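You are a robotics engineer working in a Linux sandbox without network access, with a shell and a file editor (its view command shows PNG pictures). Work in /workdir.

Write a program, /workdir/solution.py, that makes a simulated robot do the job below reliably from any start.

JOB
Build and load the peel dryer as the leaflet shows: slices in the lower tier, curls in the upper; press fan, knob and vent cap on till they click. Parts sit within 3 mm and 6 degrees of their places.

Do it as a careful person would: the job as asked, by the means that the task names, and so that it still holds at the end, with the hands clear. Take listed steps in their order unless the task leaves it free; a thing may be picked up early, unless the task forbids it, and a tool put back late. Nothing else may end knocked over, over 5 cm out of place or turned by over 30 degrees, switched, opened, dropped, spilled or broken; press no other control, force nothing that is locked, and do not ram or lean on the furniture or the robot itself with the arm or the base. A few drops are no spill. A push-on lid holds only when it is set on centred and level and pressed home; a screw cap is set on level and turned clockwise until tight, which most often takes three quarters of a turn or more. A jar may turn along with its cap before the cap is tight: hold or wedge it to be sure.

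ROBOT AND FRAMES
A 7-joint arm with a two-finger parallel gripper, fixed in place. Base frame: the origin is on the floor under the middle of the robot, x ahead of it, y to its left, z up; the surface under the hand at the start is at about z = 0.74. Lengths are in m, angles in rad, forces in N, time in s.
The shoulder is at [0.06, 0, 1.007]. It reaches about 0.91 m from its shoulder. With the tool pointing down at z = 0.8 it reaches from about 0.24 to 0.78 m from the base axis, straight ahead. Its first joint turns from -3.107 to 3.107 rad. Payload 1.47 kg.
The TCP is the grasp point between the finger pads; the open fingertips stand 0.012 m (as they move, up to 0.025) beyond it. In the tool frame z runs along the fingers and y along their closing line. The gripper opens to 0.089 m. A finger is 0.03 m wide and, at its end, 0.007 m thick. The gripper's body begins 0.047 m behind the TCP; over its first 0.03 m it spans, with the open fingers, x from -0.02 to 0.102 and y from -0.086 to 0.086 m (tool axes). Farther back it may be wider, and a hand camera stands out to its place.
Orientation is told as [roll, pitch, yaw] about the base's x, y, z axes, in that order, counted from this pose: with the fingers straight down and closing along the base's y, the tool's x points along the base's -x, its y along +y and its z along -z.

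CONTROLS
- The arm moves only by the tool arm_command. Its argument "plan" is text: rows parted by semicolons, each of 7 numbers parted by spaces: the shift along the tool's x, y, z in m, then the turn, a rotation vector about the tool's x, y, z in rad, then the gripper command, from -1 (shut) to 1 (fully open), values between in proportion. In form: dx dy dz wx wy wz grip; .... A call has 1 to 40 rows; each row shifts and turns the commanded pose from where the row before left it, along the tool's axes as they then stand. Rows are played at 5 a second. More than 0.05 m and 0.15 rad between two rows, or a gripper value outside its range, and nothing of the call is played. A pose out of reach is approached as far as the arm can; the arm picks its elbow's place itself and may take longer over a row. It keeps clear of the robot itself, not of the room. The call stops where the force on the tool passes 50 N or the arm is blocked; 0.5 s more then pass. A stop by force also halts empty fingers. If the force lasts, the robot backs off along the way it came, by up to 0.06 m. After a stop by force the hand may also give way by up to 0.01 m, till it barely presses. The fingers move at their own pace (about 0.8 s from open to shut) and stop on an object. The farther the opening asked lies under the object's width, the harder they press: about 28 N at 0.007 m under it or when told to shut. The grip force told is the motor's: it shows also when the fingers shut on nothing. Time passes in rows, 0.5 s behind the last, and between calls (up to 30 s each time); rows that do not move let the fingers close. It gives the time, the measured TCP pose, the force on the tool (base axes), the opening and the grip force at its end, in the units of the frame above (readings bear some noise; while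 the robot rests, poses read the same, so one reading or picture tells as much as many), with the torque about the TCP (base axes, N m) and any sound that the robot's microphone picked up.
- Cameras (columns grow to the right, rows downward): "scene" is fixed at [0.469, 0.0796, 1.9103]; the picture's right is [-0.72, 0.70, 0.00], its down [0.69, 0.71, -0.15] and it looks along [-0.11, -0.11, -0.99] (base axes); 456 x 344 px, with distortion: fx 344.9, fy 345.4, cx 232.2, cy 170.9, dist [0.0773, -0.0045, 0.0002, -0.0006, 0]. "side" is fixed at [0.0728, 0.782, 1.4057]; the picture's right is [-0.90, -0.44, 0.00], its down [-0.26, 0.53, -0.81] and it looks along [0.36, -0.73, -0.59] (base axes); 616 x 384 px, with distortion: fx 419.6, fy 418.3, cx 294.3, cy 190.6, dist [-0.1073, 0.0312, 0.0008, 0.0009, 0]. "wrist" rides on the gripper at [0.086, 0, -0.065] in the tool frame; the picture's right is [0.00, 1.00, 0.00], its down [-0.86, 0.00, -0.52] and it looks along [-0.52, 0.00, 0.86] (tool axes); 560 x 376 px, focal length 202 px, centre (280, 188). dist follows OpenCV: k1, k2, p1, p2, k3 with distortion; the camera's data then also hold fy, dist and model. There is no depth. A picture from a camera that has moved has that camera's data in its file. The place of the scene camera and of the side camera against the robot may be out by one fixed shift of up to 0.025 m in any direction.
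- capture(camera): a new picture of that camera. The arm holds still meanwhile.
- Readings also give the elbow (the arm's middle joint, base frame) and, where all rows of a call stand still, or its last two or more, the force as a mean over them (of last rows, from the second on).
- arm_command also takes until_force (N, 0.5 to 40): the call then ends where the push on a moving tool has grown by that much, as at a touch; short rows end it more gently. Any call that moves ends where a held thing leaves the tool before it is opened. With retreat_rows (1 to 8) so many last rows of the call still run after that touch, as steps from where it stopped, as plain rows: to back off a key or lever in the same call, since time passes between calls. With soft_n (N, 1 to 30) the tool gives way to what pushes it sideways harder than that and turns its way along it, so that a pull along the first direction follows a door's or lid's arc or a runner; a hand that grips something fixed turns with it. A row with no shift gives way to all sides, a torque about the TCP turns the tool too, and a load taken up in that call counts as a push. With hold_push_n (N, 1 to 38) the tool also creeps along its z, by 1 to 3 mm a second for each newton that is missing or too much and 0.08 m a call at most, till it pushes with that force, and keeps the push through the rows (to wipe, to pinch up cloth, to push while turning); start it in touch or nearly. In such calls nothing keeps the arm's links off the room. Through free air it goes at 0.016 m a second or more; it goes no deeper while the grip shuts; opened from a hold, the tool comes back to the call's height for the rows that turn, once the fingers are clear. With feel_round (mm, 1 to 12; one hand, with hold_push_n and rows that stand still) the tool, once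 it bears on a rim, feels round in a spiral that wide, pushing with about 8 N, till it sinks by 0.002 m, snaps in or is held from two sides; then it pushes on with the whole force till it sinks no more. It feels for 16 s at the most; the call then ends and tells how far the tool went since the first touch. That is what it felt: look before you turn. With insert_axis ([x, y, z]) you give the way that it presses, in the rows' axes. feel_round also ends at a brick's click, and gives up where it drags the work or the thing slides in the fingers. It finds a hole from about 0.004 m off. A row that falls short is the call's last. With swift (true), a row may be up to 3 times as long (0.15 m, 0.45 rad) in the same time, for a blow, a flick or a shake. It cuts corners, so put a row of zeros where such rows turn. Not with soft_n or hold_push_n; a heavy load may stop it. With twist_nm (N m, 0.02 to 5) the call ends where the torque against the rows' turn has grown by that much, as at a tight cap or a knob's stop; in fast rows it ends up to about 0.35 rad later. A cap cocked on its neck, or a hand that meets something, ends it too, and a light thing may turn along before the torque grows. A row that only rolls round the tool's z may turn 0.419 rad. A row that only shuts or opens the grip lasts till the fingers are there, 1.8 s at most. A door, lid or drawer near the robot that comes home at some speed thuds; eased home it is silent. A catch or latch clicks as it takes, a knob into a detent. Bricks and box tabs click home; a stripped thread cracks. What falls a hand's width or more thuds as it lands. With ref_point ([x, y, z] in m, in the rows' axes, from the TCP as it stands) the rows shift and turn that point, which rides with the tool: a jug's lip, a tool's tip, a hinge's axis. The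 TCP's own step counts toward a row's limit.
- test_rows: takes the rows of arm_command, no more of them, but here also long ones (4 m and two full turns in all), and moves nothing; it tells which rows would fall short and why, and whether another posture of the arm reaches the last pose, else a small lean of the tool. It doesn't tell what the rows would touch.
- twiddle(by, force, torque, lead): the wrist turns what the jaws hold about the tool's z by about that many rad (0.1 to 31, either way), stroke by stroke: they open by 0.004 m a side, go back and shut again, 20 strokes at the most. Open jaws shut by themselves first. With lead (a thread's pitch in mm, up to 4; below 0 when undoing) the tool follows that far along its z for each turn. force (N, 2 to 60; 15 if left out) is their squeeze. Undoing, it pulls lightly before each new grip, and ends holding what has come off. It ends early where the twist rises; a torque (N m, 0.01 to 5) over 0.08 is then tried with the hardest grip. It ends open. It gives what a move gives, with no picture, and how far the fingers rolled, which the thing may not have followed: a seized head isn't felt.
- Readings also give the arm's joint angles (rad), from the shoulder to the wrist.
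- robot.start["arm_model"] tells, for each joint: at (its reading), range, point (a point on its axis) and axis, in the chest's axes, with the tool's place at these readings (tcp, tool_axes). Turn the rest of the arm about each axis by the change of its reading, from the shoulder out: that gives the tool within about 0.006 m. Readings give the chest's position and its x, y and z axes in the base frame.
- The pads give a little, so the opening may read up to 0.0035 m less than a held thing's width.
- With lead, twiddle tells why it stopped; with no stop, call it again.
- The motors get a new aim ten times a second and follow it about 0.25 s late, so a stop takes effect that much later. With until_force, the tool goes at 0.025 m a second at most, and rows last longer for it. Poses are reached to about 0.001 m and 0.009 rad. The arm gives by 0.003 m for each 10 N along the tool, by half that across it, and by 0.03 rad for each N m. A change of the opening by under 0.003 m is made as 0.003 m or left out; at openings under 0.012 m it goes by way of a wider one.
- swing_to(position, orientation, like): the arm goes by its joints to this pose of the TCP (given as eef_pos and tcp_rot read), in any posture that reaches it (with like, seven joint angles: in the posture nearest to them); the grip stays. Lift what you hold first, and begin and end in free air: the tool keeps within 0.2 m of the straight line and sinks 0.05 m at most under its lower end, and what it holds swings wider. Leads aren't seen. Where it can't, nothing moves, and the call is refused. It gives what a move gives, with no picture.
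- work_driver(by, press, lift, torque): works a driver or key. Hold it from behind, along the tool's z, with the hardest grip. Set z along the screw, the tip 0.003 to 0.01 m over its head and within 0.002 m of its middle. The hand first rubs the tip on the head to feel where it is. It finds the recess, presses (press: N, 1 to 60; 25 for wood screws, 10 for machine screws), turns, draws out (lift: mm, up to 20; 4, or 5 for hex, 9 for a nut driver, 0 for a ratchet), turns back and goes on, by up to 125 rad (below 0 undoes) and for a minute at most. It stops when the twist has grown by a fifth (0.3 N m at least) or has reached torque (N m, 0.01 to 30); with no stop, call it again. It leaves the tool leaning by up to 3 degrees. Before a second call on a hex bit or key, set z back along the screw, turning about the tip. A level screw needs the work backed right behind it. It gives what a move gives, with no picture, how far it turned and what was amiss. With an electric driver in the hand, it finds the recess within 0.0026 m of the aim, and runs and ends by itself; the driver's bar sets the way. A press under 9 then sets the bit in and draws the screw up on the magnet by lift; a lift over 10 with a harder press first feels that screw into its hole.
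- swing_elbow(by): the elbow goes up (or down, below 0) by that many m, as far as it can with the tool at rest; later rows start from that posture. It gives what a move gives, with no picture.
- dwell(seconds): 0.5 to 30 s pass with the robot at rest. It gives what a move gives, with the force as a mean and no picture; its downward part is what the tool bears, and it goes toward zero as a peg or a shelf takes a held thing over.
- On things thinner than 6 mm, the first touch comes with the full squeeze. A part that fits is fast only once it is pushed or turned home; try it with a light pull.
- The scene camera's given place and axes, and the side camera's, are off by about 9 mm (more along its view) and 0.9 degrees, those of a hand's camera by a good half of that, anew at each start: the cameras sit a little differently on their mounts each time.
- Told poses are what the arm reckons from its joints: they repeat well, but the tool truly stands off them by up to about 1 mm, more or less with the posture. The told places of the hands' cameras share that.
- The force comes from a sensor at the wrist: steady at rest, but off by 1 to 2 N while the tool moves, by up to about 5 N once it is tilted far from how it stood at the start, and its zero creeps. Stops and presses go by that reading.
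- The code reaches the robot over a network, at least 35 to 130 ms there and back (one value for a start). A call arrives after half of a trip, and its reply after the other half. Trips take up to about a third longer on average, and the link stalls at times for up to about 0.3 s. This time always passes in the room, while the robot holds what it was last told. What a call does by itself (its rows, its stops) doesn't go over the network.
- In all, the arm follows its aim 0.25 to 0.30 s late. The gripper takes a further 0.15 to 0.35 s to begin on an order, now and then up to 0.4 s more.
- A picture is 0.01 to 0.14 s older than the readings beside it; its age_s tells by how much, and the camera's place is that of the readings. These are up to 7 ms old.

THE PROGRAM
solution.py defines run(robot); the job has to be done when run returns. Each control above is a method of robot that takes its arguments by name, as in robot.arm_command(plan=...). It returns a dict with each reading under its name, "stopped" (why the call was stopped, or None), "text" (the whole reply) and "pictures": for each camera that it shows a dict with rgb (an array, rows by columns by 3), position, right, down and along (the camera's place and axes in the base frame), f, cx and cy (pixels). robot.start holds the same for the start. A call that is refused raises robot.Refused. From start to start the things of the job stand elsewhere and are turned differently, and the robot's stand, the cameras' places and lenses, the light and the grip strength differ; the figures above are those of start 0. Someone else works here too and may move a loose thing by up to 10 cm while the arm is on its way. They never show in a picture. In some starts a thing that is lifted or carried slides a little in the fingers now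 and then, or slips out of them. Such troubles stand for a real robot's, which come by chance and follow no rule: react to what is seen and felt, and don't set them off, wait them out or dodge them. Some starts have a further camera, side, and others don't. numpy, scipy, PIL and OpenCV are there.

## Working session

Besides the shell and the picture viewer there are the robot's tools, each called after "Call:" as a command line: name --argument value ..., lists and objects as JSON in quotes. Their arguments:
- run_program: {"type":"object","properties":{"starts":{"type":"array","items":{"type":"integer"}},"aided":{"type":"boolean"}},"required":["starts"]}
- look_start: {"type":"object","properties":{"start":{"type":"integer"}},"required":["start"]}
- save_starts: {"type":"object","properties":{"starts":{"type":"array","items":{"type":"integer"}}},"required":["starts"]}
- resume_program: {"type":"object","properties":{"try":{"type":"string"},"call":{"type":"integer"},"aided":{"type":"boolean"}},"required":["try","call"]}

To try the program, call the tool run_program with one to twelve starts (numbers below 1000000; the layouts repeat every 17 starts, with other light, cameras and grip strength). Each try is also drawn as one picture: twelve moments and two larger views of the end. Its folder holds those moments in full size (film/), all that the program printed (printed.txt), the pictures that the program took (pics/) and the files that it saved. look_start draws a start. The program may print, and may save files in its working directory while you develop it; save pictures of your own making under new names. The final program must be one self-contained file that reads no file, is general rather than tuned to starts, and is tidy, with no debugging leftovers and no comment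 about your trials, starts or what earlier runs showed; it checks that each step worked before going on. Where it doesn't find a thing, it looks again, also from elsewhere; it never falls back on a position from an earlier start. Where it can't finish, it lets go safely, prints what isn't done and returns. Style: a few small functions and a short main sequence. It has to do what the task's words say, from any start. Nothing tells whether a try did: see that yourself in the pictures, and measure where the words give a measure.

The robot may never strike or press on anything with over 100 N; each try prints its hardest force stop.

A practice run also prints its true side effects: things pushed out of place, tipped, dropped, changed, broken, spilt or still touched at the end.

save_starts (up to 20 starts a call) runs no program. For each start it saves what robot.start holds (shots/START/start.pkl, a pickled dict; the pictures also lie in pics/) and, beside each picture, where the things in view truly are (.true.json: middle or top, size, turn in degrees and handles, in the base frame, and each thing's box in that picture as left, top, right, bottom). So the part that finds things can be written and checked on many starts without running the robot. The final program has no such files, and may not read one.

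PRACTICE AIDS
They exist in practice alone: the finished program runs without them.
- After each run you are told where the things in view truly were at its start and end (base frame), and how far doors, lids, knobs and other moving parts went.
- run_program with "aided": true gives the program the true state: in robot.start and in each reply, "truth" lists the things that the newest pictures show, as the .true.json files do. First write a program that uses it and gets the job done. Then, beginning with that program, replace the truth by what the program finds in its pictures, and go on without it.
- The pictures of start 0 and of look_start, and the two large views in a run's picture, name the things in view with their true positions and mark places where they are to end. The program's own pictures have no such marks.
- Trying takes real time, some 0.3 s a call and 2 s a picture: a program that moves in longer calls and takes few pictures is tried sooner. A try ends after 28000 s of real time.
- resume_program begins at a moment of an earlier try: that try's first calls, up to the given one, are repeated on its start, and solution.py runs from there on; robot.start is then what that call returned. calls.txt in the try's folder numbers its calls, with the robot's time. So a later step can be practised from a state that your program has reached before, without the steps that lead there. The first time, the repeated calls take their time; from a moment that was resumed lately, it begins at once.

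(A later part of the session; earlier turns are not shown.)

```bash
cd /workdir; ls; cat build.sh; cat src/a_geo.py src/b_kinds.py
```

```text
arm0.py
build.sh
cal.pkl
cal0.pkl
cal3.pkl
data.py
debug.py
dev.py
edge.py
exp_head.py
kin.py
last.sh
lib.py
m1.py
m3.py
m5.py
mkcal.py
montage.py
mv.py
old
pics
r5.py
resume.py
runs
shots
show.py
solution.py
src
start0
step.sh
survey.pkl
t.py
t2.py
t3.py
t4.py
v
x.py
cd /workdir; cat src/[a-z]_*.py > solution.py; [ "$1" = final ] || cat debug.py >> solution.py; python -c "import ast;ast.parse(open('solution.py').read())"
"""Builds and loads the peel dryer, guided by the hand camera and by touch.

Lengths are in mm. A pose is a 4x4 matrix. The hand's frame has z up along the fingers, y along their closing
line and the camera on its -x side; a part's frame lies at the middle of its underside.
"""
from copy import copy
from dataclasses import dataclass
from itertools import product

import cv2
import numpy as np
from numpy import pi, radians
from numpy.linalg import inv, norm
from scipy.optimize import least_squares
from scipy.spatial.transform import Rotation

TABLE = 740.0
SHOULDER = np.array([60.0, 0.0])


class Trouble(Exception):
    """A step did not work."""


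# ---------------------------------------------------------------- geometry

def pose(x=0.0, y=0.0, z=0.0, roll=0.0, pitch=0.0, yaw=0.0):
    T = np.eye(4)
    T[:3, :3] = Rotation.from_euler("xyz", [roll, pitch, yaw]).as_matrix()
    T[:3, 3] = x, y, z
    return T


def numbers(T):
    """The six arguments of pose() that give T."""
    return np.r_[T[:3, 3], Rotation.from_matrix(T[:3, :3]).as_euler("xyz")]


def apply(T, points):
    return np.asarray(points, float) @ T[:3, :3].T + T[:3, 3]


def bearing(T):
    return np.arctan2(T[1, 3] - SHOULDER[1], T[0, 3] - SHOULDER[0])


def angle(A, B):
    return Rotation.from_matrix(A[:3, :3].T @ B[:3, :3]).magnitude()


def apart(A, B):
    return norm(A[:2, 3] - B[:2, 3])


def line(a, b, count=16):
    """Points along an edge, each followed by the edge's direction."""
    a, b = np.array(a, float), np.array(b, float)
    return np.c_[np.linspace(a, b, count + 2)[1:-1], np.tile((b - a) / norm(b - a), (count, 1))]


def frame(x, y, z):
    corners = [(x, y, z), (-x, y, z), (-x, -y, z), (x, -y, z)]
    return np.vstack([line(a, b, int(np.clip(norm(np.subtract(a, b)) / 4, 7, 24)))
                      for a, b in zip(corners, corners[1:] + corners[:1])])


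def circle(radius, z, count=40):
    a = np.arange(count) * 2 * pi / count
    return np.c_[radius * np.cos(a), radius * np.sin(a), z + 0 * a, -np.sin(a), np.cos(a), 0 * a]


def box(x0, x1, y0, y1, z0, z1):
    """A convex solid: rows of planes that are negative inside."""
    return np.c_[np.vstack([np.eye(3), -np.eye(3)]), [-x1, -y1, -z1, x0, y0, z0]]


def drum(radius, z0, z1):
    return np.vstack([np.c_[circle(1, 0, 16)[:, :3], np.full(16, -radius)], [0, 0, 1, -z1], [0, 0, -1, z0]])


def walls(outer, inner, z0, z1):
    return [box(inner, outer, -outer, outer, z0, z1) @ pose(yaw=k * pi / 2) for k in range(4)]


def moved(solids, T):
    back = inv(T)
    return [solid @ back for solid in solids]


def clearance(points, solids):
    return min((s[:, :3] @ points.T + s[:, 3:]).max(axis=0).min() for s in solids)


def hidden(points, eye, solids):
    """Which points the solids hide from the eye."""
    found = np.zeros(len(points), bool)
    for s in solids:
        here, slope = points @ s[:, :3].T + s[:, 3] + 0.4, (eye - points) @ s[:, :3].T + 1e-9
        enter = np.where(slope < 0, -here / slope, 0).max(axis=1)
        found |= enter < np.where(slope > 0, -here / slope, 1).min(axis=1)
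    return found


def fingertip(opening):
    """How far the fingertips stand beyond the grasp point."""
    return np.sqrt(55 ** 2 - (opening / 2 - 9) ** 2) - 30




def hand_solids(opening):
    """What the fingers hide from the camera."""
    low, half = -fingertip(opening), opening / 2
    finger = [box(-17, 17, half, half + 9, low - 2, 20), box(-17, 17, half, half + 16, low + 5, 45),
              box(-22, 22, half, half + 45, low + 42, 90)]
    return finger + moved(finger, pose(yaw=pi))


def shell(x0, x1, y0, y1, z0, z1, pitch):
    """Points on the faces of a box."""
    axes = [np.linspace(a, b, int((b - a) / pitch) + 2) for a, b in ((x0, x1), (y0, y1), (z0, z1))]
    points = np.array(list(product(*axes)))
    return points[((points == [x0, y0, z0]) | (points == [x1, y1, z1])).any(axis=1)]


def hand_points(opening):
    """Points on the fingers, the gripper's body and the wrist."""
    low, half = -fingertip(opening), opening / 2
    finger = np.vstack([shell(-15, 15, half, half + 7, low, low + 7, 3.5), shell(-15, 15, half, half + 13.3, low + 7, low + 38, 6),
                        shell(-19, 19, half + 8, half + 42, low + 38, 50, 12)])
    return np.vstack([finger, finger * [1, -1, 1], shell(-102, 20, -86, 86, 47, 77, 22), shell(-55, 55, -55, 55, 77, 280, 50)])
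# ---------------------------------------------------------------- the parts

def green(r, g, b):
    return g > 1.15 * np.maximum(r, b)


def blue(r, g, b):
    return (b > 1.4 * r) & (b > 1.15 * g)


def orange(r, g, b):
    return (b < 0.4 * r) & (g < 0.64 * r)


def amber(r, g, b):
    return (b < 0.6 * r) & (g > 0.62 * r) & (g < 0.88 * r) & (r > 0.6)


def yellow(r, g, b):
    return (b < 0.42 * r) & (g > 0.76 * r)


def grey(r, g, b):
    return np.minimum(np.minimum(r, g), b) > 0.7 * np.maximum(np.maximum(r, g), b)


def white(r, g, b):
    return grey(r, g, b) & (g > 0.6)


def dark(r, g, b):
    return grey(r, g, b) & (g < 0.6)


@dataclass(eq=False)
class Kind:
    """A part's looks and shape: sharp edges, rings that show only in its silhouette, and points of its colour."""
    name: str
    edges: list
    solids: list
    colour: object
    patch: np.ndarray
    rings: list = ()
    period: float = 0.0
    count: int = 1
    share: float = 0.8
    tilt: float = 0.003

    def __post_init__(self):
        self.outline = [*self.edges, *self.rings][0]
        self.edges, self.rings = (np.vstack([np.zeros((0, 6)), *part]) for part in (self.edges, self.rings))
        points = np.vstack([self.edges, self.rings])[:, :3]
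        self.radius, self.bounds = norm(points[:, :2], axis=1).max(), np.vstack([points[::3], points[::3] * [1, 1, 0]])


BASE = Kind("base", [np.vstack([frame(70, 70, 72), frame(64, 64, 72)]), frame(58, 58, 20.6)],
            walls(70, 64, 0, 72) + walls(64, 58, 0, 48) + [box(-70, 70, -118, -70, 0, 26), box(70, 86, -29, 29, 0, 36)],
            grey, frame(67, 67, 72), period=pi / 2)
LEAFLET = Kind("leaflet", [line((0, -210, 5), (0, 210, 5), 80), line((0, -210, 5), (153, -210, 260), 40), line((0, 210, 5), (153, 210, 260), 40)],
               [np.vstack([box(0, 200, -210, 210, 0, 260), [-0.857, 0, 0.515, -2.6]])], white, line((12, -200, 5), (12, 200, 5), 40), period=pi)
FILTER = Kind("filter", [frame(4, 25, 54), *(line((x, y, 14), (x, y, 54), 6) for x in (4, -4) for y in (25, -25)),
                         *(line((-3.5, y, 0), (3.5, y, 0), 7) for y in (25, -25))],
              [box(-4, 4, -25, 25, 0, 54)], yellow, frame(1.5, 21, 54), period=pi)
KNOB = Kind("knob", [circle(12.5, 17)], [drum(13, 0, 17)], orange, np.vstack([circle(3, 17), circle(8, 17)]),
            rings=[circle(12.5, 17), circle(13.6, 0.5)])
FAN = Kind("fan", [circle(29.2, 1.5), circle(8.9, 20.7, 20)], [drum(9, 0, 20.7), drum(28, 0, 1.5)], blue, circle(20, 2))
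GUARD = Kind("guard", [frame(63, 63, 3), circle(9, 15.5, 20)], [box(-63, 63, -63, 63, 0, 3), drum(9, 3, 15.5)], dark,
             frame(60, 60, 3), period=pi / 2, tilt=0.03)
TIER = Kind("tier", [np.vstack([frame(70, 70, 40), frame(64, 64, 40)]), circle(8, 30, 20), frame(70, 70, 6)],
            walls(70, 64, 6, 40) + [box(-64, 64, -64, 64, 0, 7), box(-60, 60, -1.5, 1.5, 7, 15), box(-1.5, 1.5, -60, 60, 7, 15), drum(8, 7, 30)],
            green, frame(67, 67, 40), period=pi / 2, count=2, tilt=0.03)
SLICE = Kind("slice", [circle(22.4, 8.2)], [drum(24.5, 0, 8)], amber, np.vstack([circle(8, 8), circle(16, 8)]),
             rings=[circle(24.3, 8), circle(24.3, 0)], count=4)
CURL = Kind("curl", [circle(14.6, 20.3)], [drum(20, 0, 20.3)], orange, circle(18.5, 16),
            rings=[circle(np.sqrt(20.1 ** 2 - (z - 10.3) ** 2), z) for z in np.linspace(0, 20.6, 5)], count=4, share=0.4, tilt=0.2)
LID = Kind("lid", [frame(70, 70, 9.5), circle(16, 22), circle(12.4, 22)], [box(-70, 70, -70, 70, 0, 9.5), drum(16, 9, 22)], white,
           circle(14.2, 22), period=pi / 2, tilt=0.03)
CAP = Kind("cap", [], [drum(19, 9, 20)], green, circle(14.5, 20), rings=[circle(19, 17.8), circle(19, 9)])
LOOSE = [FILTER, KNOB, FAN, GUARD, TIER, SLICE, CURL, LID, CAP]


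@dataclass
class Step:
    """How a part is gripped and where it goes.

    width: across the grip. tips: height of the fingertips on the part. seats: places in the base's frame.
    entry: how far above its seat the part first meets the dryer. fall: how far above its seat it is let go.
    offsets: shifts of the fingers across the part. soft: food. clicks: height of the top that is pressed.
    """
    kind: Kind
    width: float
    tips: float
    seats: list
    entry: float
    fall: float = 0.0
    offsets: tuple = (0,)
    soft: bool = False
    clicks: float = 0.0


def quarters(z):
    return [pose(x, y, z) for x in (31, -31) for y in (31, -31)]


STEPS = [Step(FILTER, 8, 45, [pose(78, 0, 4)], 32, fall=25),
         Step(KNOB, 27, 5, [pose(38, -97, 27.5)], 8.5, clicks=17),
         Step(FAN, 18, 12, [pose(z=25)], 9, clicks=21),
         Step(GUARD, 18, 5, [pose(z=48)], 24),
         Step(TIER, 16, 17.5, [pose(z=66)], 6),
         Step(SLICE, 49, 2.5, quarters(73), 8, fall=7, offsets=(11, -11), soft=True),
         Step(TIER, 16, 17.5, [pose(z=100)], 6),
         Step(CURL, 39.5, 6.5, quarters(107), 8, fall=3, offsets=(7, -7), soft=True),
         Step(LID, 32, 12, [pose(z=134)], 6),
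         Step(CAP, 38, 11, [pose(z=148)], 8, clicks=20)]
```

```bash
cd /workdir; cat src/c_vision.py src/d_world.py src/e_arm.py
```

```text
# ---------------------------------------------------------------- seeing

class Camera:
    """Where the camera sits on the hand, and what white looks like to it."""
    def __init__(self):
        self.mount = pose(-86.35, 0, 64.45, pitch=radians(-31.15)) @ pose(roll=pi, yaw=pi / 2)
        self.white = np.full(3, 0.7, np.float32)


@dataclass(eq=False)
class Thing:
    kind: Kind
    pose: np.ndarray
    score: float = 1.0

    def solids(self):
        return moved(self.kind.solids, self.pose)


def sample(image, uv):
    uv = uv.astype(np.float32)
    return cv2.remap(image, uv[..., 0], uv[..., 1], cv2.INTER_CUBIC, borderMode=cv2.BORDER_REPLICATE)


def grain(image, faint=0.12):
    """Per pixel, the cosine and sine of twice the edge's direction, fading where the edge is faint."""
    soft = cv2.GaussianBlur(np.log(np.maximum(image, 0) + 0.1), (0, 0), 0.6)
    gx, gy = cv2.Sobel(soft, -1, 1, 0, scale=0.25), cv2.Sobel(soft, -1, 0, 1, scale=0.25)
    xx, xy, yy = (gx * gx).sum(-1), (gx * gy).sum(-1), (gy * gy).sum(-1)
    return np.dstack([yy - xx, -2 * xy]) / (xx + yy + faint ** 2)[..., None]


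def doubled(direction):
    angle = 2 * np.arctan2(direction[:, 1], direction[:, 0])
    return np.c_[np.cos(angle), np.sin(angle)]


class View:
    """One picture, with the hand's pose and the solids that may hide things in it."""
    def __init__(self, camera, picture, hand, solids):
        self.camera, self.hand, self.solids = camera, hand, solids
        self.image = picture["rgb"].astype(np.float32) / 255
        self.focal, self.centre = picture["f"], np.array([picture["cx"], picture["cy"]])
        self.light, self.grain = self.image ** 2.2, grain(self.image)

    def behind(self, solids):
        view = copy(self)
        view.solids = self.solids + solids
        return view

    def in_hand(self, solids):
        view = copy(self)
        view.hand, view.solids = np.eye(4), solids
        return view

    def project(self, points):
        seen = apply(inv(self.hand @ self.camera.mount), points)
        return seen[..., :2] / np.maximum(seen[..., 2:], 1) * self.focal + self.centre

    def inside(self, uv):
        return ((uv > 4) & (uv < np.array(self.image.shape[1::-1]) - 5)).all(axis=-1)

    def colours(self, points):
        return sample(self.image, self.project(points)) / self.camera.white

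    def sees(self, points, solids=()):
        eye = (self.hand @ self.camera.mount)[:3, 3]
        return self.inside(self.project(points)) & ~hidden(points, eye, [*self.solids, *solids])

    def tints(self, colour, points):
        """For each of the points that is in sight, whether it has the colour."""
        return colour(*self.colours(points[None])[0].T)[self.sees(points)]

    def trace(self, kind, T):
        """The edge points of a part at T that are in sight, their pixels and their directions."""
        edges = kind.edges[self.sees(apply(T, kind.edges[:, :3]), moved(kind.solids, T))]
        if len(kind.rings):
            points = apply(T, kind.rings[:, :3])
            hull = cv2.convexHull(self.project(points).astype(np.float32), returnPoints=False)[:, 0]
            edges = np.vstack([edges, kind.rings[hull[self.sees(points[hull])]]])
        uv = self.project(apply(T, edges[:, :3]))
        along = self.project(apply(T, edges[:, :3] + 0.1 * edges[:, 3:])) - uv
        return edges[:, :3], uv, along / (norm(along, axis=1, keepdims=True) + 1e-9)

    def marks(self, kind, T, window):
        """Edge points of the part, the picture's strongest edge near each, and that edge's normal."""
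        points, uv, along = self.trace(kind, T)
        across, steps = along[:, ::-1] * [1, -1], np.arange(-window - 1, window + 1.1, 0.25)
        if not len(uv):
            return points, uv, across
        probe = uv[:, None] + steps[:, None] * across[:, None]
        profile = sum(sample(self.light, probe + k * along[:, None]) for k in (-1, 0, 1)) / 3
        contrast = norm(profile[:, 6:] - profile[:, :-6], axis=-1)
        middle = contrast[:, 1:-1]
        peaks = np.where((middle >= contrast[:, 2:]) & (middle > contrast[:, :-2]), middle, 0)
        best = (peaks * np.exp(-(steps[4:-4] / window) ** 2)).argmax(axis=1)
        rows = np.arange(len(uv))
        a, b, c = (contrast[rows, best + k] for k in range(3))
        shift = steps[best + 4] + 0.125 * (a - c) / np.minimum(a - 2 * b + c, -1e-6)
        ok = peaks[rows, best] > 0.1 * profile.mean(axis=(1, 2))
        return points[ok], (uv + shift[:, None] * across)[ok], across[ok]

    def search(self, kind, T, span):
        """Likely poses of a part within span of T, in T's plane, the best first."""
        cell = 1.0 if span + kind.radius < 100 else max(2.0, kind.radius / 55)
        size = int(kind.radius / cell) + 2
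        axis = np.arange(-int(span / cell) - size, int(span / cell) + size + 1) * cell
        grid = apply(T, np.dstack([*np.meshgrid(axis, axis), np.full((len(axis),) * 2, kind.outline[0, 2])]))
        flat, valid = self.colours(grid), self.inside(self.project(grid))
        layers = [*np.moveaxis(grain(flat) * valid[..., None], -1, 0), kind.colour(*np.moveaxis(flat, -1, 0)) & valid]

        def response(layer, points, weights):
            kernel = np.zeros((2 * size + 1,) * 2, np.float32)
            np.add.at(kernel, tuple(np.rint(points[:, 1::-1] / cell).astype(int).T + size), weights / len(points))
            return cv2.filter2D(layer.astype(np.float32), -1, kernel, borderType=cv2.BORDER_CONSTANT)

        yaws, scores = np.arange(-kind.period / 2, kind.period / 2 + 1e-6, 2.5 * cell / kind.radius), []
        for yaw in yaws:
            turn = pose(yaw=yaw)
            points, weights = apply(turn, kind.outline[:, :3]), doubled(apply(turn, kind.outline[:, 3:]))
            shape = response(layers[0], points, weights[:, 0]) + response(layers[1], points, weights[:, 1])
            scores.append(shape * np.minimum(0.15 + 2 * response(layers[2], apply(turn, kind.patch[:, :3]), 1), 1))
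        best, found = np.max(scores, axis=0), []
        best[np.hypot(*np.meshgrid(axis, axis)) > span] = 0
        while len(found) < kind.count + 2 and best.max() > 0.15:
            row, column = np.unravel_index(best.argmax(), best.shape)
            found.append(T @ pose(axis[column], axis[row], yaw=yaws[np.argmax([s[row, column] for s in scores])]))
            cv2.circle(best, (int(column), int(row)), size, 0, -1)
        return found


def fit(kind, T, views, slack):
    """Settles a part's pose on its edges; slack tells how far each of the six numbers may be out."""
    x, slack = np.zeros(6), np.asarray(slack, float) + 1e-9
    for window in (4, 3, 2.5, 2, 1.5, 1.5):
        marks = [view.marks(kind, T @ pose(*x), window) for view in views]

        def misses(x):
            at = T @ pose(*x)
            return np.concatenate([((view.project(apply(at, points)) - uv) * across).sum(axis=1)
                                   for view, (points, uv, across) in zip(views, marks)])

        miss, step = misses(x), np.zeros(6)
        J = np.array([misses(x + d) - miss for d in np.eye(6) * 1e-4]).T / 1e-4
        for _ in range(4):
            weighted = J.T / (1 + ((miss + J @ step) * 4 / window) ** 2)
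            step = -np.linalg.solve(weighted @ J + np.diag(slack ** -2), weighted @ miss + x * slack ** -2)
        x = x + step
    return T @ pose(*x)


def support(kind, T, views):
    """How well the pictures bear out a part at T, from 0 to 1."""
    votes = []
    for view in views:
        _, uv, along = view.trace(kind, T)
        if len(uv):
            votes.extend((sample(view.grain, uv[None])[0] * doubled(along)).sum(axis=1))
    return np.sum(votes) / (len(votes) + 0.1 * len(kind.outline))


def likeness(kind, T, views):
    """The support of the part's edges, scaled down where its colour is missing."""
    tints = np.concatenate([view.tints(kind.colour, apply(T, kind.patch[:, :3])) for view in views])
    return support(kind, T, views) * min(1.0, tints.sum() / (kind.share * max(len(tints), 1)))


def settle(kind, T, views, heights=(0,)):
    """The best fit near T, tried from several heights along the line of sight and, if the part can rock, tilts."""
    ray = (views[0].hand @ views[0].camera.mount)[:3, 3] - T[:3, 3]
    starts = [pose(*ray * height / ray[2]) @ T for height in heights]
    if kind.tilt > 0.1:
        level = pose(*apply(T, [0, 0, 10]), yaw=numbers(T)[5])
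        starts += [level @ pose(roll=0.4 * np.cos(a), pitch=0.4 * np.sin(a)) @ pose(z=-10) for a in np.arange(6) * pi / 3]
    fits = [fit(kind, start, views, [6, 6, 6 if len(views) > 1 else 1, kind.tilt, kind.tilt, 0.1 * bool(kind.period)]) for start in starts]
    return max((Thing(kind, T, likeness(kind, T, views)) for T in fits), key=lambda thing: thing.score)


def nearest_turn(T, like, period):
    """The pose that looks the same as T and is turned most nearly as like is."""
    turn = numbers(inv(T) @ like)[5]
    return T @ pose(yaw=np.round(turn / period) * period if period else turn)


def calibrate(camera, views, base):
    """Finds the camera's true place on the hand from views of the base, and returns the base's pose."""
    marks, mount = [], camera.mount
    for view in views:
        fits = [fit(BASE, T, [view], [9, 9, 9, 0.03, 0.03, 0.1])
                for height in (-14, -7, 0, 7, 14) for T in view.search(BASE, base @ pose(z=height), 30)[:1]]
        best = max(fits, key=lambda T: support(BASE, T, [view]), default=base)
        if support(BASE, best, [view]) > 0.7:
            marks.append((view, *view.marks(BASE, nearest_turn(best, base, BASE.period), 1.5)))
    if len(marks) < 4:
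        raise Trouble("the base is not clearly seen")

    def misses(x):
        camera.mount, at = mount @ pose(*x[:6]), base @ pose(*x[6:])
        return np.concatenate([((view.project(apply(at, points)) - uv) * across).sum(axis=1) for view, points, uv, across in marks]
                              + [x / [6, 6, 9, 0.02, 0.02, 0.02, 50, 50, 0.01, 0.001, 0.001, 0.2]])

    x = least_squares(misses, np.zeros(12), x_scale="jac", loss="soft_l1", f_scale=0.4).x
    camera.mount, base = mount @ pose(*x[:6]), base @ pose(*x[6:])
    rim = np.vstack([view.colours(apply(base, BASE.patch[None, :, :3]))[0] for view, *_ in marks])
    camera.white = camera.white * np.median(rim, axis=0)
    panel = line((-60, -95, 26), (60, -95, 26))[:, :3]
    return max((base @ pose(yaw=k * pi / 2) for k in range(4)),
               key=lambda T: sum(view.tints(white, apply(T, panel)).sum() for view, *_ in marks))


# ---------------------------------------------------------------- moving

class Arm:
    """The robot's controls in terms of hand poses, with a model of its joints."""
    TOOL = np.array([-1.0, 1.0, -1.0])

    def __init__(self, robot):
        self.robot, self.asked, self.sounds = robot, 89.0, ""
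        self.model = {name: np.array(value, float) for name, value in robot.start["arm_model"].items()}
        self.read(robot.start)
        self.aim = self.hand

    def read(self, reply):
        self.hand = pose(*np.multiply(reply["eef_pos"], 1000), *reply["tcp_rot"])
        self.opening, self.squeeze = reply["opening"] * 1000, reply["grasp_force"]
        self.joints, self.stopped = np.array(reply["joint angles"]), reply.get("stopped")
        self.sounds += str(reply.get("heard") or "")

    def forward(self, joints):
        """The hand's pose at these joint angles, and its Jacobian."""
        R, shift, axes, points = np.eye(3), np.array(self.robot.start["chest position"]), [], []
        for axis, point, turn in zip(self.model["axis"], self.model["point"], joints - self.model["at"]):
            axes.append(R @ axis)
            points.append(R @ point + shift)
            R = R @ cv2.Rodrigues(axis * turn)[0]
            shift = points[-1] - R @ point
        T, tcp = np.eye(4), R @ self.model["tcp"] + shift
        T[:3, :3], T[:3, 3] = R @ self.model["tool_axes"].T * self.TOOL, tcp * 1000
        return T, np.c_[np.cross(axes, tcp - points), axes].T

    def joints_for(self, T):
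        """Joint angles, elbow up and well within their ranges, that reach T; None if there are none."""
        joints = np.array([bearing(T), 0.3, 0, 2.0, 0, 0.9, (bearing(T) - np.arctan2(-T[0, 1], T[1, 1])) % (2 * pi) - pi])
        for _ in range(15):
            at, J = self.forward(joints)
            miss = np.r_[(T - at)[:3, 3] / 1000, cv2.Rodrigues(T[:3, :3] @ at[:3, :3].T)[0][:, 0]]
            if np.abs(miss).max() < 1e-4:
                low, high = self.model["range"].T
                return joints if (joints > low + 0.2).all() and (joints < high - 0.2).all() and joints[1] > -0.6 and joints[3] > 0.68 else None
            J[:, 2] = 0
            step = np.linalg.solve(J.T @ J + 1e-4 * np.eye(7), J.T @ miss)
            joints = joints + step * min(1, 0.5 / np.abs(step).max())
        return None

    def reaches(self, *poses):
        return all(self.joints_for(T) is not None for T in poses)

    def swing(self, T):
        try:
            self.read(self.robot.swing_to(position=(T[:3, 3] / 1000).tolist(), orientation=numbers(T)[3:].tolist(),
                                          like=self.joints_for(T).tolist()))
        except self.robot.Refused as refusal:
            raise Trouble("the arm cannot swing there") from refusal
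        self.aim = self.hand if self.stopped else T
        if self.stopped:
            raise Trouble(f"a swing was stopped: {self.stopped}")

    def play(self, rows, **options):
        grip = self.asked / 44.5 - 1
        self.read(self.robot.arm_command(plan="; ".join(" ".join(f"{x:.6f}" for x in (*row, grip)) for row in rows), **options))

    def move(self, T, pace=12, **options):
        """Goes straight to T, pace mm a row. Returns whether it got there unhindered."""
        change = inv(self.aim) @ T
        shift, turn = change[:3, 3], Rotation.from_matrix(change[:3, :3]).as_rotvec()
        count = int(np.clip(np.ceil(max(norm(shift) / pace, norm(turn) / 0.05)), 1, 40))
        self.play([np.r_[Rotation.from_rotvec(-turn * k / count).apply(shift) / 1000, turn] * np.tile(self.TOOL, 2) / count
                   for k in range(count)], **options)
        self.aim = self.hand if self.stopped else pose(*0.25 * (self.hand - T)[:3, 3]) @ T
        return not self.stopped

    def grip(self, opening):
        self.asked = float(np.clip(opening, 0, 89))
        self.play(np.zeros((3, 6)))

    def push(self, force):
        self.play(np.zeros((12, 6)), hold_push_n=force)
        self.aim = self.hand
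```

```bash
cd /workdir; cat src/f_bench.py src/g_job.py
```

```text
# ---------------------------------------------------------------- the bench

SURE = 0.45


class Bench:
    """What is known of the bench: the dryer so far, the loose things, and what the hand holds."""
    def __init__(self, robot):
        self.arm, self.camera = Arm(robot), Camera()
        self.base, self.built, self.loose, self.leaflet = None, [], [], []
        self.held, self.origin, self.rounds = None, None, 0

    def dryer(self, but=None):
        return moved([solid for thing in self.built if thing is not but for solid in thing.solids()], self.base) if self.built else []

    def obstacles(self, but=None):
        return self.dryer() + self.leaflet + [solid for thing in self.loose if thing is not but for solid in thing.solids()]

    def look(self):
        picture = self.arm.robot.capture(camera="wrist")["pictures"]["wrist"]
        near = hand_solids(self.arm.opening) + (self.held.solids() if self.held else [])
        return View(self.camera, picture, self.arm.hand, moved(near, self.arm.hand) + self.leaflet)

    def travel(self, target):
        """Swings to the target by the lowest route that keeps clear of everything known."""
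        arm, points = self.arm, hand_points(self.arm.opening)
        if self.held:
            points = np.vstack([points, apply(self.held.pose, self.held.kind.bounds)])
        solids = self.obstacles() + [box(-2000, 2000, -2000, 2000, 0, TABLE + 8)]

        def raised(T, height):
            options = (pose(-back * np.cos(bearing(T)), -back * np.sin(bearing(T)), max(height - T[2, 3], 0)) @ T
                       for back in (0, 40, -40, 80, -80, 120, -120, 180, 240))
            return [option for option in options if arm.reaches(option)][:1]

        def room(route):
            joints = [arm.joints] + [arm.joints_for(T) for T in route]
            return min(clearance(apply(arm.forward(q)[0], points), solids)
                       for a, b in zip(joints, joints[1:]) for q in np.linspace(a, b, int(np.abs(b - a).max() / 0.08) + 6)[1:])

        if not arm.reaches(target):
            raise Trouble("out of reach")
        wanted, best = min(20, 0.7 * min(clearance(apply(T, points), solids) for T in (arm.hand, target))), None
        for height in (0, TABLE + 150, TABLE + 220, TABLE + 290, TABLE + 360):
            route = [via for T in (arm.hand, target) if T[2, 3] < height for via in raised(T, height)] + [target]
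            best = max(best or (-np.inf,), (room(route), route), key=lambda option: option[0])
            if best[0] >= wanted:
                break
        if best[0] < min(wanted, 3):
            raise Trouble("no clear way")
        for T in best[1]:
            arm.swing(T)

    def look_from(self, poses):
        views = []
        for T in poses:
            try:
                self.travel(T)
                views.append(self.look())
            except Trouble:
                continue
        return views

    def overviews(self, azimuth):
        """Pictures of the whole bench, from other spots in each round."""
        shift, self.rounds = (0, 9, -9)[self.rounds % 3], self.rounds + 1
        spots = [(-32, 440, 0), (-26, 620, 35), (0, 540, 35), (26, 620, 35), (32, 440, 0)]
        return self.look_from(pose(yaw=azimuth + radians(turn + shift)) @ pose(reach, 0, TABLE + 320 + abs(3 * shift), pitch=radians(lean), yaw=pi)
                              for turn, reach, lean in spots)

    def refresh(self, views, span):
        """Brings the list of loose things up to date with what these pictures show."""
        views, found = [view.behind(self.dryer()) for view in views], []
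        for thing in self.loose:
            showing = [view for view in views if view.sees(apply(thing.pose, thing.kind.outline[:, :3])).mean() > 0.8]
            found.append(settle(thing.kind, thing.pose, showing) if showing else thing)
        for view, kind in product(views, LOOSE):
            for T in view.search(kind, pose(*apply(view.hand, [-50, 0, 0])[:2], TABLE + 8), span):
                known = any(thing.kind is kind and thing.score > 0.7 and apart(thing.pose, T) < 12 for thing in found)
                if not known and apart(T, self.base) > 70 and likeness(kind, T, [view]) > 0.15:
                    found.append(settle(kind, T, [view] + [other for other in views if other is not view], (0, -8, 7)))
        self.loose = []
        for thing in sorted(found, key=lambda thing: -thing.score):
            if thing.score > SURE and all(apart(thing.pose, other.pose) > min(thing.kind.radius, other.kind.radius) for other in self.loose):
                self.loose.append(thing)

    def survey(self):
        views = self.overviews(np.arctan2(self.base[1, 3], self.base[0, 3]))
        self.refresh(views, 400)

    def begin(self):
        """Finds the base, calibrates the camera on it, and finds the leaflet and the parts."""
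        start = np.arctan2(self.arm.hand[1, 3], self.arm.hand[0, 3])
        for turn in (0, 0.7, -0.7, 1.4, -1.4):
            first = self.look_from([pose(yaw=start + turn) @ pose(430, 0, TABLE + 390, pitch=radians(15), yaw=pi)])
            found = [settle(BASE, T, first) for view in first for T in view.search(BASE, pose(*view.hand[:2, 3], TABLE), 520)]
            base = max(found, key=lambda thing: thing.score, default=None)
            if base and base.score > 0.65:
                break
        else:
            raise Trouble("the base was not found")
        x, y, _, _, _, yaw = numbers(base.pose)
        far = self.overviews(np.arctan2(y, x))
        self.find_leaflet(far, pose(x, y, TABLE, yaw=bearing(base.pose)))
        near = self.look_from(pose(x, y, TABLE + height, yaw=bearing(base.pose) + radians(turn)) @ pose(25)
                              for turn, height in ((45, 260), (135, 190), (225, 260), (315, 190)))
        self.base = calibrate(self.camera, near + first + far[::2], pose(x, y, TABLE, yaw=yaw))
        self.built = [Thing(BASE, np.eye(4))]
        self.refresh([view.behind(self.leaflet) for view in first + far], 400)

    def find_leaflet(self, views, near):
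        fits = [fit(LEAFLET, T, views, [20, 20, 2, 0.005, 0.02, 0.1]) for view in views for T in view.search(LEAFLET, near, 450)[:2]]
        best = max(fits, key=lambda T: likeness(LEAFLET, T, views), default=None)
        if best is not None and likeness(LEAFLET, best, views) > 0.6:
            self.leaflet = moved(LEAFLET.solids, best)

    def track(self, views):
        """Measures anew where the dryer stands, by its topmost frame."""
        top = [thing for thing in self.built if thing.kind in (BASE, TIER, LID)][-1]
        kind, was = top.kind, self.base @ top.pose
        views = [view.behind(self.dryer(but=top)) for view in views]
        T = fit(kind, was, views, [5, 5, 1, 0.002, 0.002, 0.05])
        if likeness(kind, T, views) < 0.6:
            fits = [T] + [fit(kind, nearest_turn(start, was, kind.period), views, [5, 5, 1, 0.002, 0.002, 0.05])
                          for view in views for start in view.search(kind, was, 120)]
            T = max(fits, key=lambda T: likeness(kind, T, views))
        if likeness(kind, T, views) < SURE:
            raise Trouble("the dryer is not clearly seen")
        self.base = T @ inv(top.pose)

    def watch_held(self, views):
        """Measures how the held part sits in the fingers; a slide is believed only where it shows plainly."""
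        kind, was = self.held.kind, self.held.pose
        views = [view.in_hand(hand_solids(self.arm.opening)) for view in views]
        turn = 0.1 * bool(kind.period)
        kept = fit(kind, was, views, [2, 2, 0.3, min(kind.tilt, 0.03), min(kind.tilt, 0.03), turn])
        slid = max((fit(kind, pose(z=-drop) @ was, views, [4, 4, 4, 0.03, 0.1, turn]) for drop in (0, 3, 6, 9)),
                   key=lambda T: likeness(kind, T, views))
        T = slid if likeness(kind, slid, views) > likeness(kind, kept, views) + 0.06 else kept
        if likeness(kind, T, views) < 0.3:
            raise Trouble(f"the {kind.name} is not seen in the fingers")
        self.held = Thing(kind, T, likeness(kind, T, views))


# ---------------------------------------------------------------- planning

SPINS = np.arange(24) * pi / 12
HOVER = 14
RETRIES = 6


def grip_pose(step, spin, lean, offset, rise):
    """The hand's pose on a part, with the fingers' low corner at the wanted height."""
    corner = np.copysign(min(15 * np.cos(lean), 1.5 / np.tan(abs(lean) + 1e-6)), lean)
    return (pose(yaw=spin) @ pose(corner + offset, 0, step.tips + rise, pitch=lean)
            @ pose(-np.copysign(15, lean), 0, fingertip(step.width)))


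def spread(step, taking):
    """The opening with which the fingers come to a part or leave it."""
    return step.width + ((10 if step.soft else 16) if taking else (4.5 if step.soft else 9))


def top_view(kind, hand):
    return hand @ pose(50, 0, 200 if kind.radius > 50 else 150)


def seat_view(hand):
    return pose(z=80) @ hand @ pose(30)


def crowding(points, poses, solids):
    """A cost that grows as the hand comes near to things."""
    room = min(clearance(apply(T, points), solids) for T in poses)
    return np.inf if room < 0.2 else 6 / min(room, 12) - 0.5


def awkwardness(hand):
    """A cost for leaning the hand and for turning its camera toward the robot."""
    return 6 * np.arccos(min(hand[2, 2], 1)) + 0.3 * (1 + np.cos(numbers(hand)[5] - bearing(hand)))


def cheapest(options, extra):
    """Of (cost, choice) pairs, the one that is cheapest with the extra cost added."""
    best = (np.inf, None)
    for cost, choice in sorted(options, key=lambda option: option[0]):
        if cost >= best[0]:
            break
        best = min(best, (cost + extra(choice, best[0] - cost), choice), key=lambda option: option[0])
    return best


def plan_seat(bench, step, held, seats):
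    """The cost, and the seat turned as it suits the hand, for a part that sits in the hand at held."""
    points, solids = hand_points(spread(step, False)), bench.obstacles()

    def hand(seat):
        return bench.base @ seat @ pose(z=step.fall) @ inv(held)

    def extra(seat, limit):
        T = hand(seat)
        cost = crowding(points, [T, pose(z=15) @ T, T @ pose(z=25)], solids)
        return cost if cost < limit and bench.arm.reaches(T, seat_view(T)) else np.inf

    turns = np.arange(0, 2 * pi - 0.01, step.kind.period) if step.kind.period else SPINS
    return cheapest([(awkwardness(hand(seat @ pose(yaw=turn))), seat @ pose(yaw=turn)) for seat in seats for turn in turns], extra)


def plan_grip(bench, step, part, seats, steady):
    """The hand's pose on the part that serves best both to take it and to seat it."""
    level = part.pose[2, 2] > 0.99
    floor = box(-2000, 2000, -2000, 2000, 0, min(part.pose[2, 3] - 8, TABLE) if level else TABLE + 8)
    points, solids, seating = hand_points(spread(step, True)), bench.obstacles(but=part) + [floor], {}

    def extra(choice, limit):
        T = part.pose @ grip_pose(step, *choice)
        if not bench.arm.reaches(T, pose(z=90) @ T, top_view(step.kind, T)):
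            return np.inf
        cost = crowding(points, [T, T @ pose(z=20), T @ pose(z=45), pose(z=50) @ T, top_view(step.kind, T)], solids)
        shape = (choice[0] * bool(step.kind.period), *choice[1:])
        if cost < limit and shape not in seating:
            seating[shape] = plan_seat(bench, step, inv(grip_pose(step, *shape)), seats)[0]
        return cost + seating.get(shape, np.inf)

    def cost(choice):
        T = part.pose @ grip_pose(step, *choice)
        return awkwardness(T) + 0.5 * choice[3] + steady * angle(T, bench.arm.hand)

    spins = (pi / 2, -pi / 2) if step.kind is FILTER else SPINS
    leans = radians([0, 10, 20, 30, 37, 44, 50, -10, -20, -30])
    choice = cheapest([(cost(choice), choice) for choice in product(spins, leans, step.offsets, (0, 2))], extra)[1]
    if choice is None:
        raise Trouble(f"there is no way to grip the {step.kind.name}")
    return grip_pose(step, *choice)


# ---------------------------------------------------------------- the work

def find(bench, step, seats):
    """Goes to look down on a part of the step's kind. Returns the part and the picture."""
    for _ in range(6):
        parts = [thing for thing in bench.loose if thing.kind is step.kind]
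        if not parts:
            bench.survey()
            continue
        part = min(parts, key=lambda thing: (thing.score < 0.6, apart(thing.pose, bench.base)))
        bench.travel(top_view(step.kind, part.pose @ plan_grip(bench, step, part, seats, 0)))
        view = bench.look()
        bench.refresh([view], 150)
        for thing in bench.loose:
            if thing.kind is step.kind and apart(thing.pose, part.pose) < 15:
                return thing, view
    raise Trouble(f"no {step.kind.name} was found")


def close(arm, step):
    """Shuts the fingers on the part: firmly, or on food just enough to hold it."""
    if not step.soft:
        arm.grip(step.width - 8)
        return abs(arm.opening - step.width) < 4
    for under in (2, 3, 4, 5):
        arm.grip(step.width - under)
        if arm.squeeze > 2:
            return True
        arm.grip(step.width + 4)
    return False


def take(bench, step, seats):
    arm = bench.arm
    part, top = find(bench, step, seats)
    arm.grip(spread(step, True))
    bench.travel(part.pose @ plan_grip(bench, step, part, seats, 1) @ pose(z=45))
    views = [view.behind(bench.dryer()) for view in (top, bench.look())]
    part.pose = settle(step.kind, part.pose, views, (0, -4, 4)).pose
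    if likeness(step.kind, part.pose, views[1:]) < 0.4:
        raise Trouble(f"the {step.kind.name} has moved")
    hand = part.pose @ plan_grip(bench, step, part, seats, 3)
    bench.travel(hand @ pose(z=35))
    if not arm.move(hand, 2.5, until_force=5):
        arm.move(arm.hand @ pose(z=1.5))
        if norm((arm.hand - hand)[:3, 3]) > 6:
            raise Trouble(f"the fingers met something on the way to the {step.kind.name}")
    if not close(arm, step):
        raise Trouble(f"the fingers missed the {step.kind.name}")
    bench.loose.remove(part)
    bench.held, bench.origin = Thing(step.kind, inv(arm.hand) @ part.pose), part.pose
    if not (arm.move(pose(z=25) @ arm.aim, 5) and arm.move(pose(z=max(TABLE + 60 - part.pose[2, 3], 35)) @ arm.aim)):
        raise Trouble(f"the {step.kind.name} did not lift")


def let_go(bench, step):
    arm = bench.arm
    arm.grip(max(spread(step, False), arm.opening + 4))
    bench.held = None
    arm.move(arm.aim @ pose(z=25), 5)
    arm.move(pose(z=40) @ arm.aim)


def nudges():
    """Sideways shifts to try in turn where a part does not go in."""
    yield from (pose(), pose())
    for k in range(1, 15):
        yield pose(*0.6 * np.sqrt(k) * np.array([np.cos(2.4 * k), np.sin(2.4 * k)]))


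def seat_part(bench, step, seats):
    """Carries the held part to a seat, sets it in and lets go."""
    arm = bench.arm

    def hand(height, nudge=pose()):
        return bench.base @ seat @ nudge @ pose(z=height) @ inv(bench.held.pose)

    for _ in range(3):
        seat, was = plan_seat(bench, step, bench.held.pose, seats)[1], bench.base
        if seat is None:
            raise Trouble(f"the {step.kind.name} cannot be seated as it is held")
        bench.travel(seat_view(hand(step.fall)))
        above = bench.look()
        bench.watch_held([above])
        bench.track([above])
        if apart(was, bench.base) < 10:
            break
    for nudge in nudges():
        arm.move(hand(step.entry + HOVER), 5, until_force=4)
        near = bench.look()
        bench.watch_held([near])
        bench.track([above, near])
        arm.move(hand(step.entry + 3, nudge), 2, until_force=3)
        arm.move(hand(step.fall or -4, nudge), 0.6, until_force=3)
        if step.kind.radius > 50:
            bench.watch_held([bench.look()])
        sunk = apply(inv(bench.base @ seat) @ arm.hand @ bench.held.pose, step.kind.bounds)[:, 2] - step.kind.bounds[:, 2]
        if sunk.max() < step.fall + (3.5 if step.clicks else 2.5):
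            return let_go(bench, step)
        arm.move(pose(z=step.entry + 4 - sunk.min()) @ arm.aim, 4)
    raise Trouble(f"the {step.kind.name} does not go in")


def inspect(bench, step):
    """Looks the dryer over. Returns the step's parts that sit right; those that do not count as loose again."""
    kind, middle = step.kind, np.mean(step.seats, axis=0)
    spot = pose(*(bench.base @ middle)[:3, 3], yaw=bearing(bench.base) + pi)
    views = bench.look_from([spot @ pose(50, 0, 150, pitch=0.2), spot @ pose(-35, 0, 120, pitch=0.2)])
    if kind not in (TIER, LID):
        bench.track(views)
    views, found = [view.behind(bench.dryer()) for view in views], []
    starts = [bench.base @ seat for seat in step.seats] + [T for view in views[:1] for T in view.search(kind, bench.base @ middle, 75)]
    for thing in sorted((settle(kind, T, views, (0, 4, 8)) for T in starts), key=lambda thing: -thing.score):
        if thing.score > SURE and all(apart(thing.pose, other.pose) > kind.radius for other in found):
            found.append(thing)
    bench.loose = [thing for thing in bench.loose if thing.kind is not kind or apart(thing.pose, bench.base @ middle) > 75]
    right = []
    for thing in found:
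        seat = min(step.seats, key=lambda seat: apart(bench.base @ seat, thing.pose))
        error = inv(bench.base @ seat) @ thing.pose
        sunk = apply(error, kind.bounds)[:, 2] - kind.bounds[:, 2]
        if apart(error, pose()) < (2.2 if step.soft else 5) and np.abs(sunk).max() < 4:
            right.append(Thing(kind, seat))
        else:
            bench.loose.append(thing)
    return right


def press_home(bench, step):
    """Presses on the part's top with shut fingers, harder by stages, until it clicks."""
    arm, top = bench.arm, bench.base @ step.seats[0] @ pose(z=step.clicks + fingertip(0))
    points, solids = hand_points(0), bench.obstacles()
    hand = cheapest([(awkwardness(top @ pose(yaw=spin)), top @ pose(yaw=spin)) for spin in SPINS],
                    lambda T, _: crowding(points, [T], solids) if arm.reaches(T, T @ pose(z=60)) else np.inf)[1]
    if hand is None:
        raise Trouble(f"the {step.kind.name} cannot be reached to press it")
    arm.grip(0)
    bench.travel(hand @ pose(z=60))
    arm.move(hand @ pose(z=6), 5, until_force=5)
    arm.move(hand @ pose(z=-4), 0.8, until_force=4)
    for force in (12, 20, 26, 31, 36):
        if "snap" not in arm.sounds:
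            arm.push(force)
    arm.move(hand @ pose(z=60), 6)
    arm.grip(60)


def recover(bench, step):
    """Sets down what the hand holds where it came from, and takes the hand clear."""
    arm = bench.arm
    if bench.held and arm.opening > arm.asked + (0.5 if step.soft else 2):
        back = bench.origin @ inv(bench.held.pose)
        arm.move(pose(z=40) @ arm.aim)
        bench.travel(pose(z=70) @ back)
        arm.move(pose(z=12) @ back, 5, until_force=4)
        arm.move(pose(z=-5) @ back, 0.8, until_force=2)
        bench.loose.append(Thing(step.kind, arm.hand @ bench.held.pose))
    elif bench.held:
        bench.loose.append(Thing(step.kind, bench.origin))
    let_go(bench, step)


def carry_out(bench, step):
    """Does one step of the leaflet, trying again until it is seen to be done."""
    right, bench.arm.sounds = [], ""
    for _ in range(len(step.seats) + RETRIES):
        seats = [seat for seat in step.seats if not any(thing.pose is seat for thing in right)]
        built, bench.built = bench.built, bench.built + right
        try:
            if seats:
                take(bench, step, seats)
                seat_part(bench, step, seats)
            if step.clicks and "snap" not in bench.arm.sounds and (not seats or inspect(bench, step)):
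                press_home(bench, step)
        except Trouble as trouble:
            print(f"Trying again: {trouble}.")
            recover(bench, step)
        bench.built = built
        right = inspect(bench, step)
        if len(right) == len(step.seats) and (not step.clicks or "snap" in bench.arm.sounds):
            bench.built += right
            return
    raise Trouble(f"the {step.kind.name} could not be fitted")


def run(robot):
    bench, left = Bench(robot), list(STEPS)
    try:
        bench.begin()
        while left:
            carry_out(bench, left[0])
            left.pop(0)
        print("The dryer is built and loaded.")
    except Trouble as trouble:
        print(f"Stopped: {trouble}. Not done: {', '.join(step.kind.name for step in left)}.")
```

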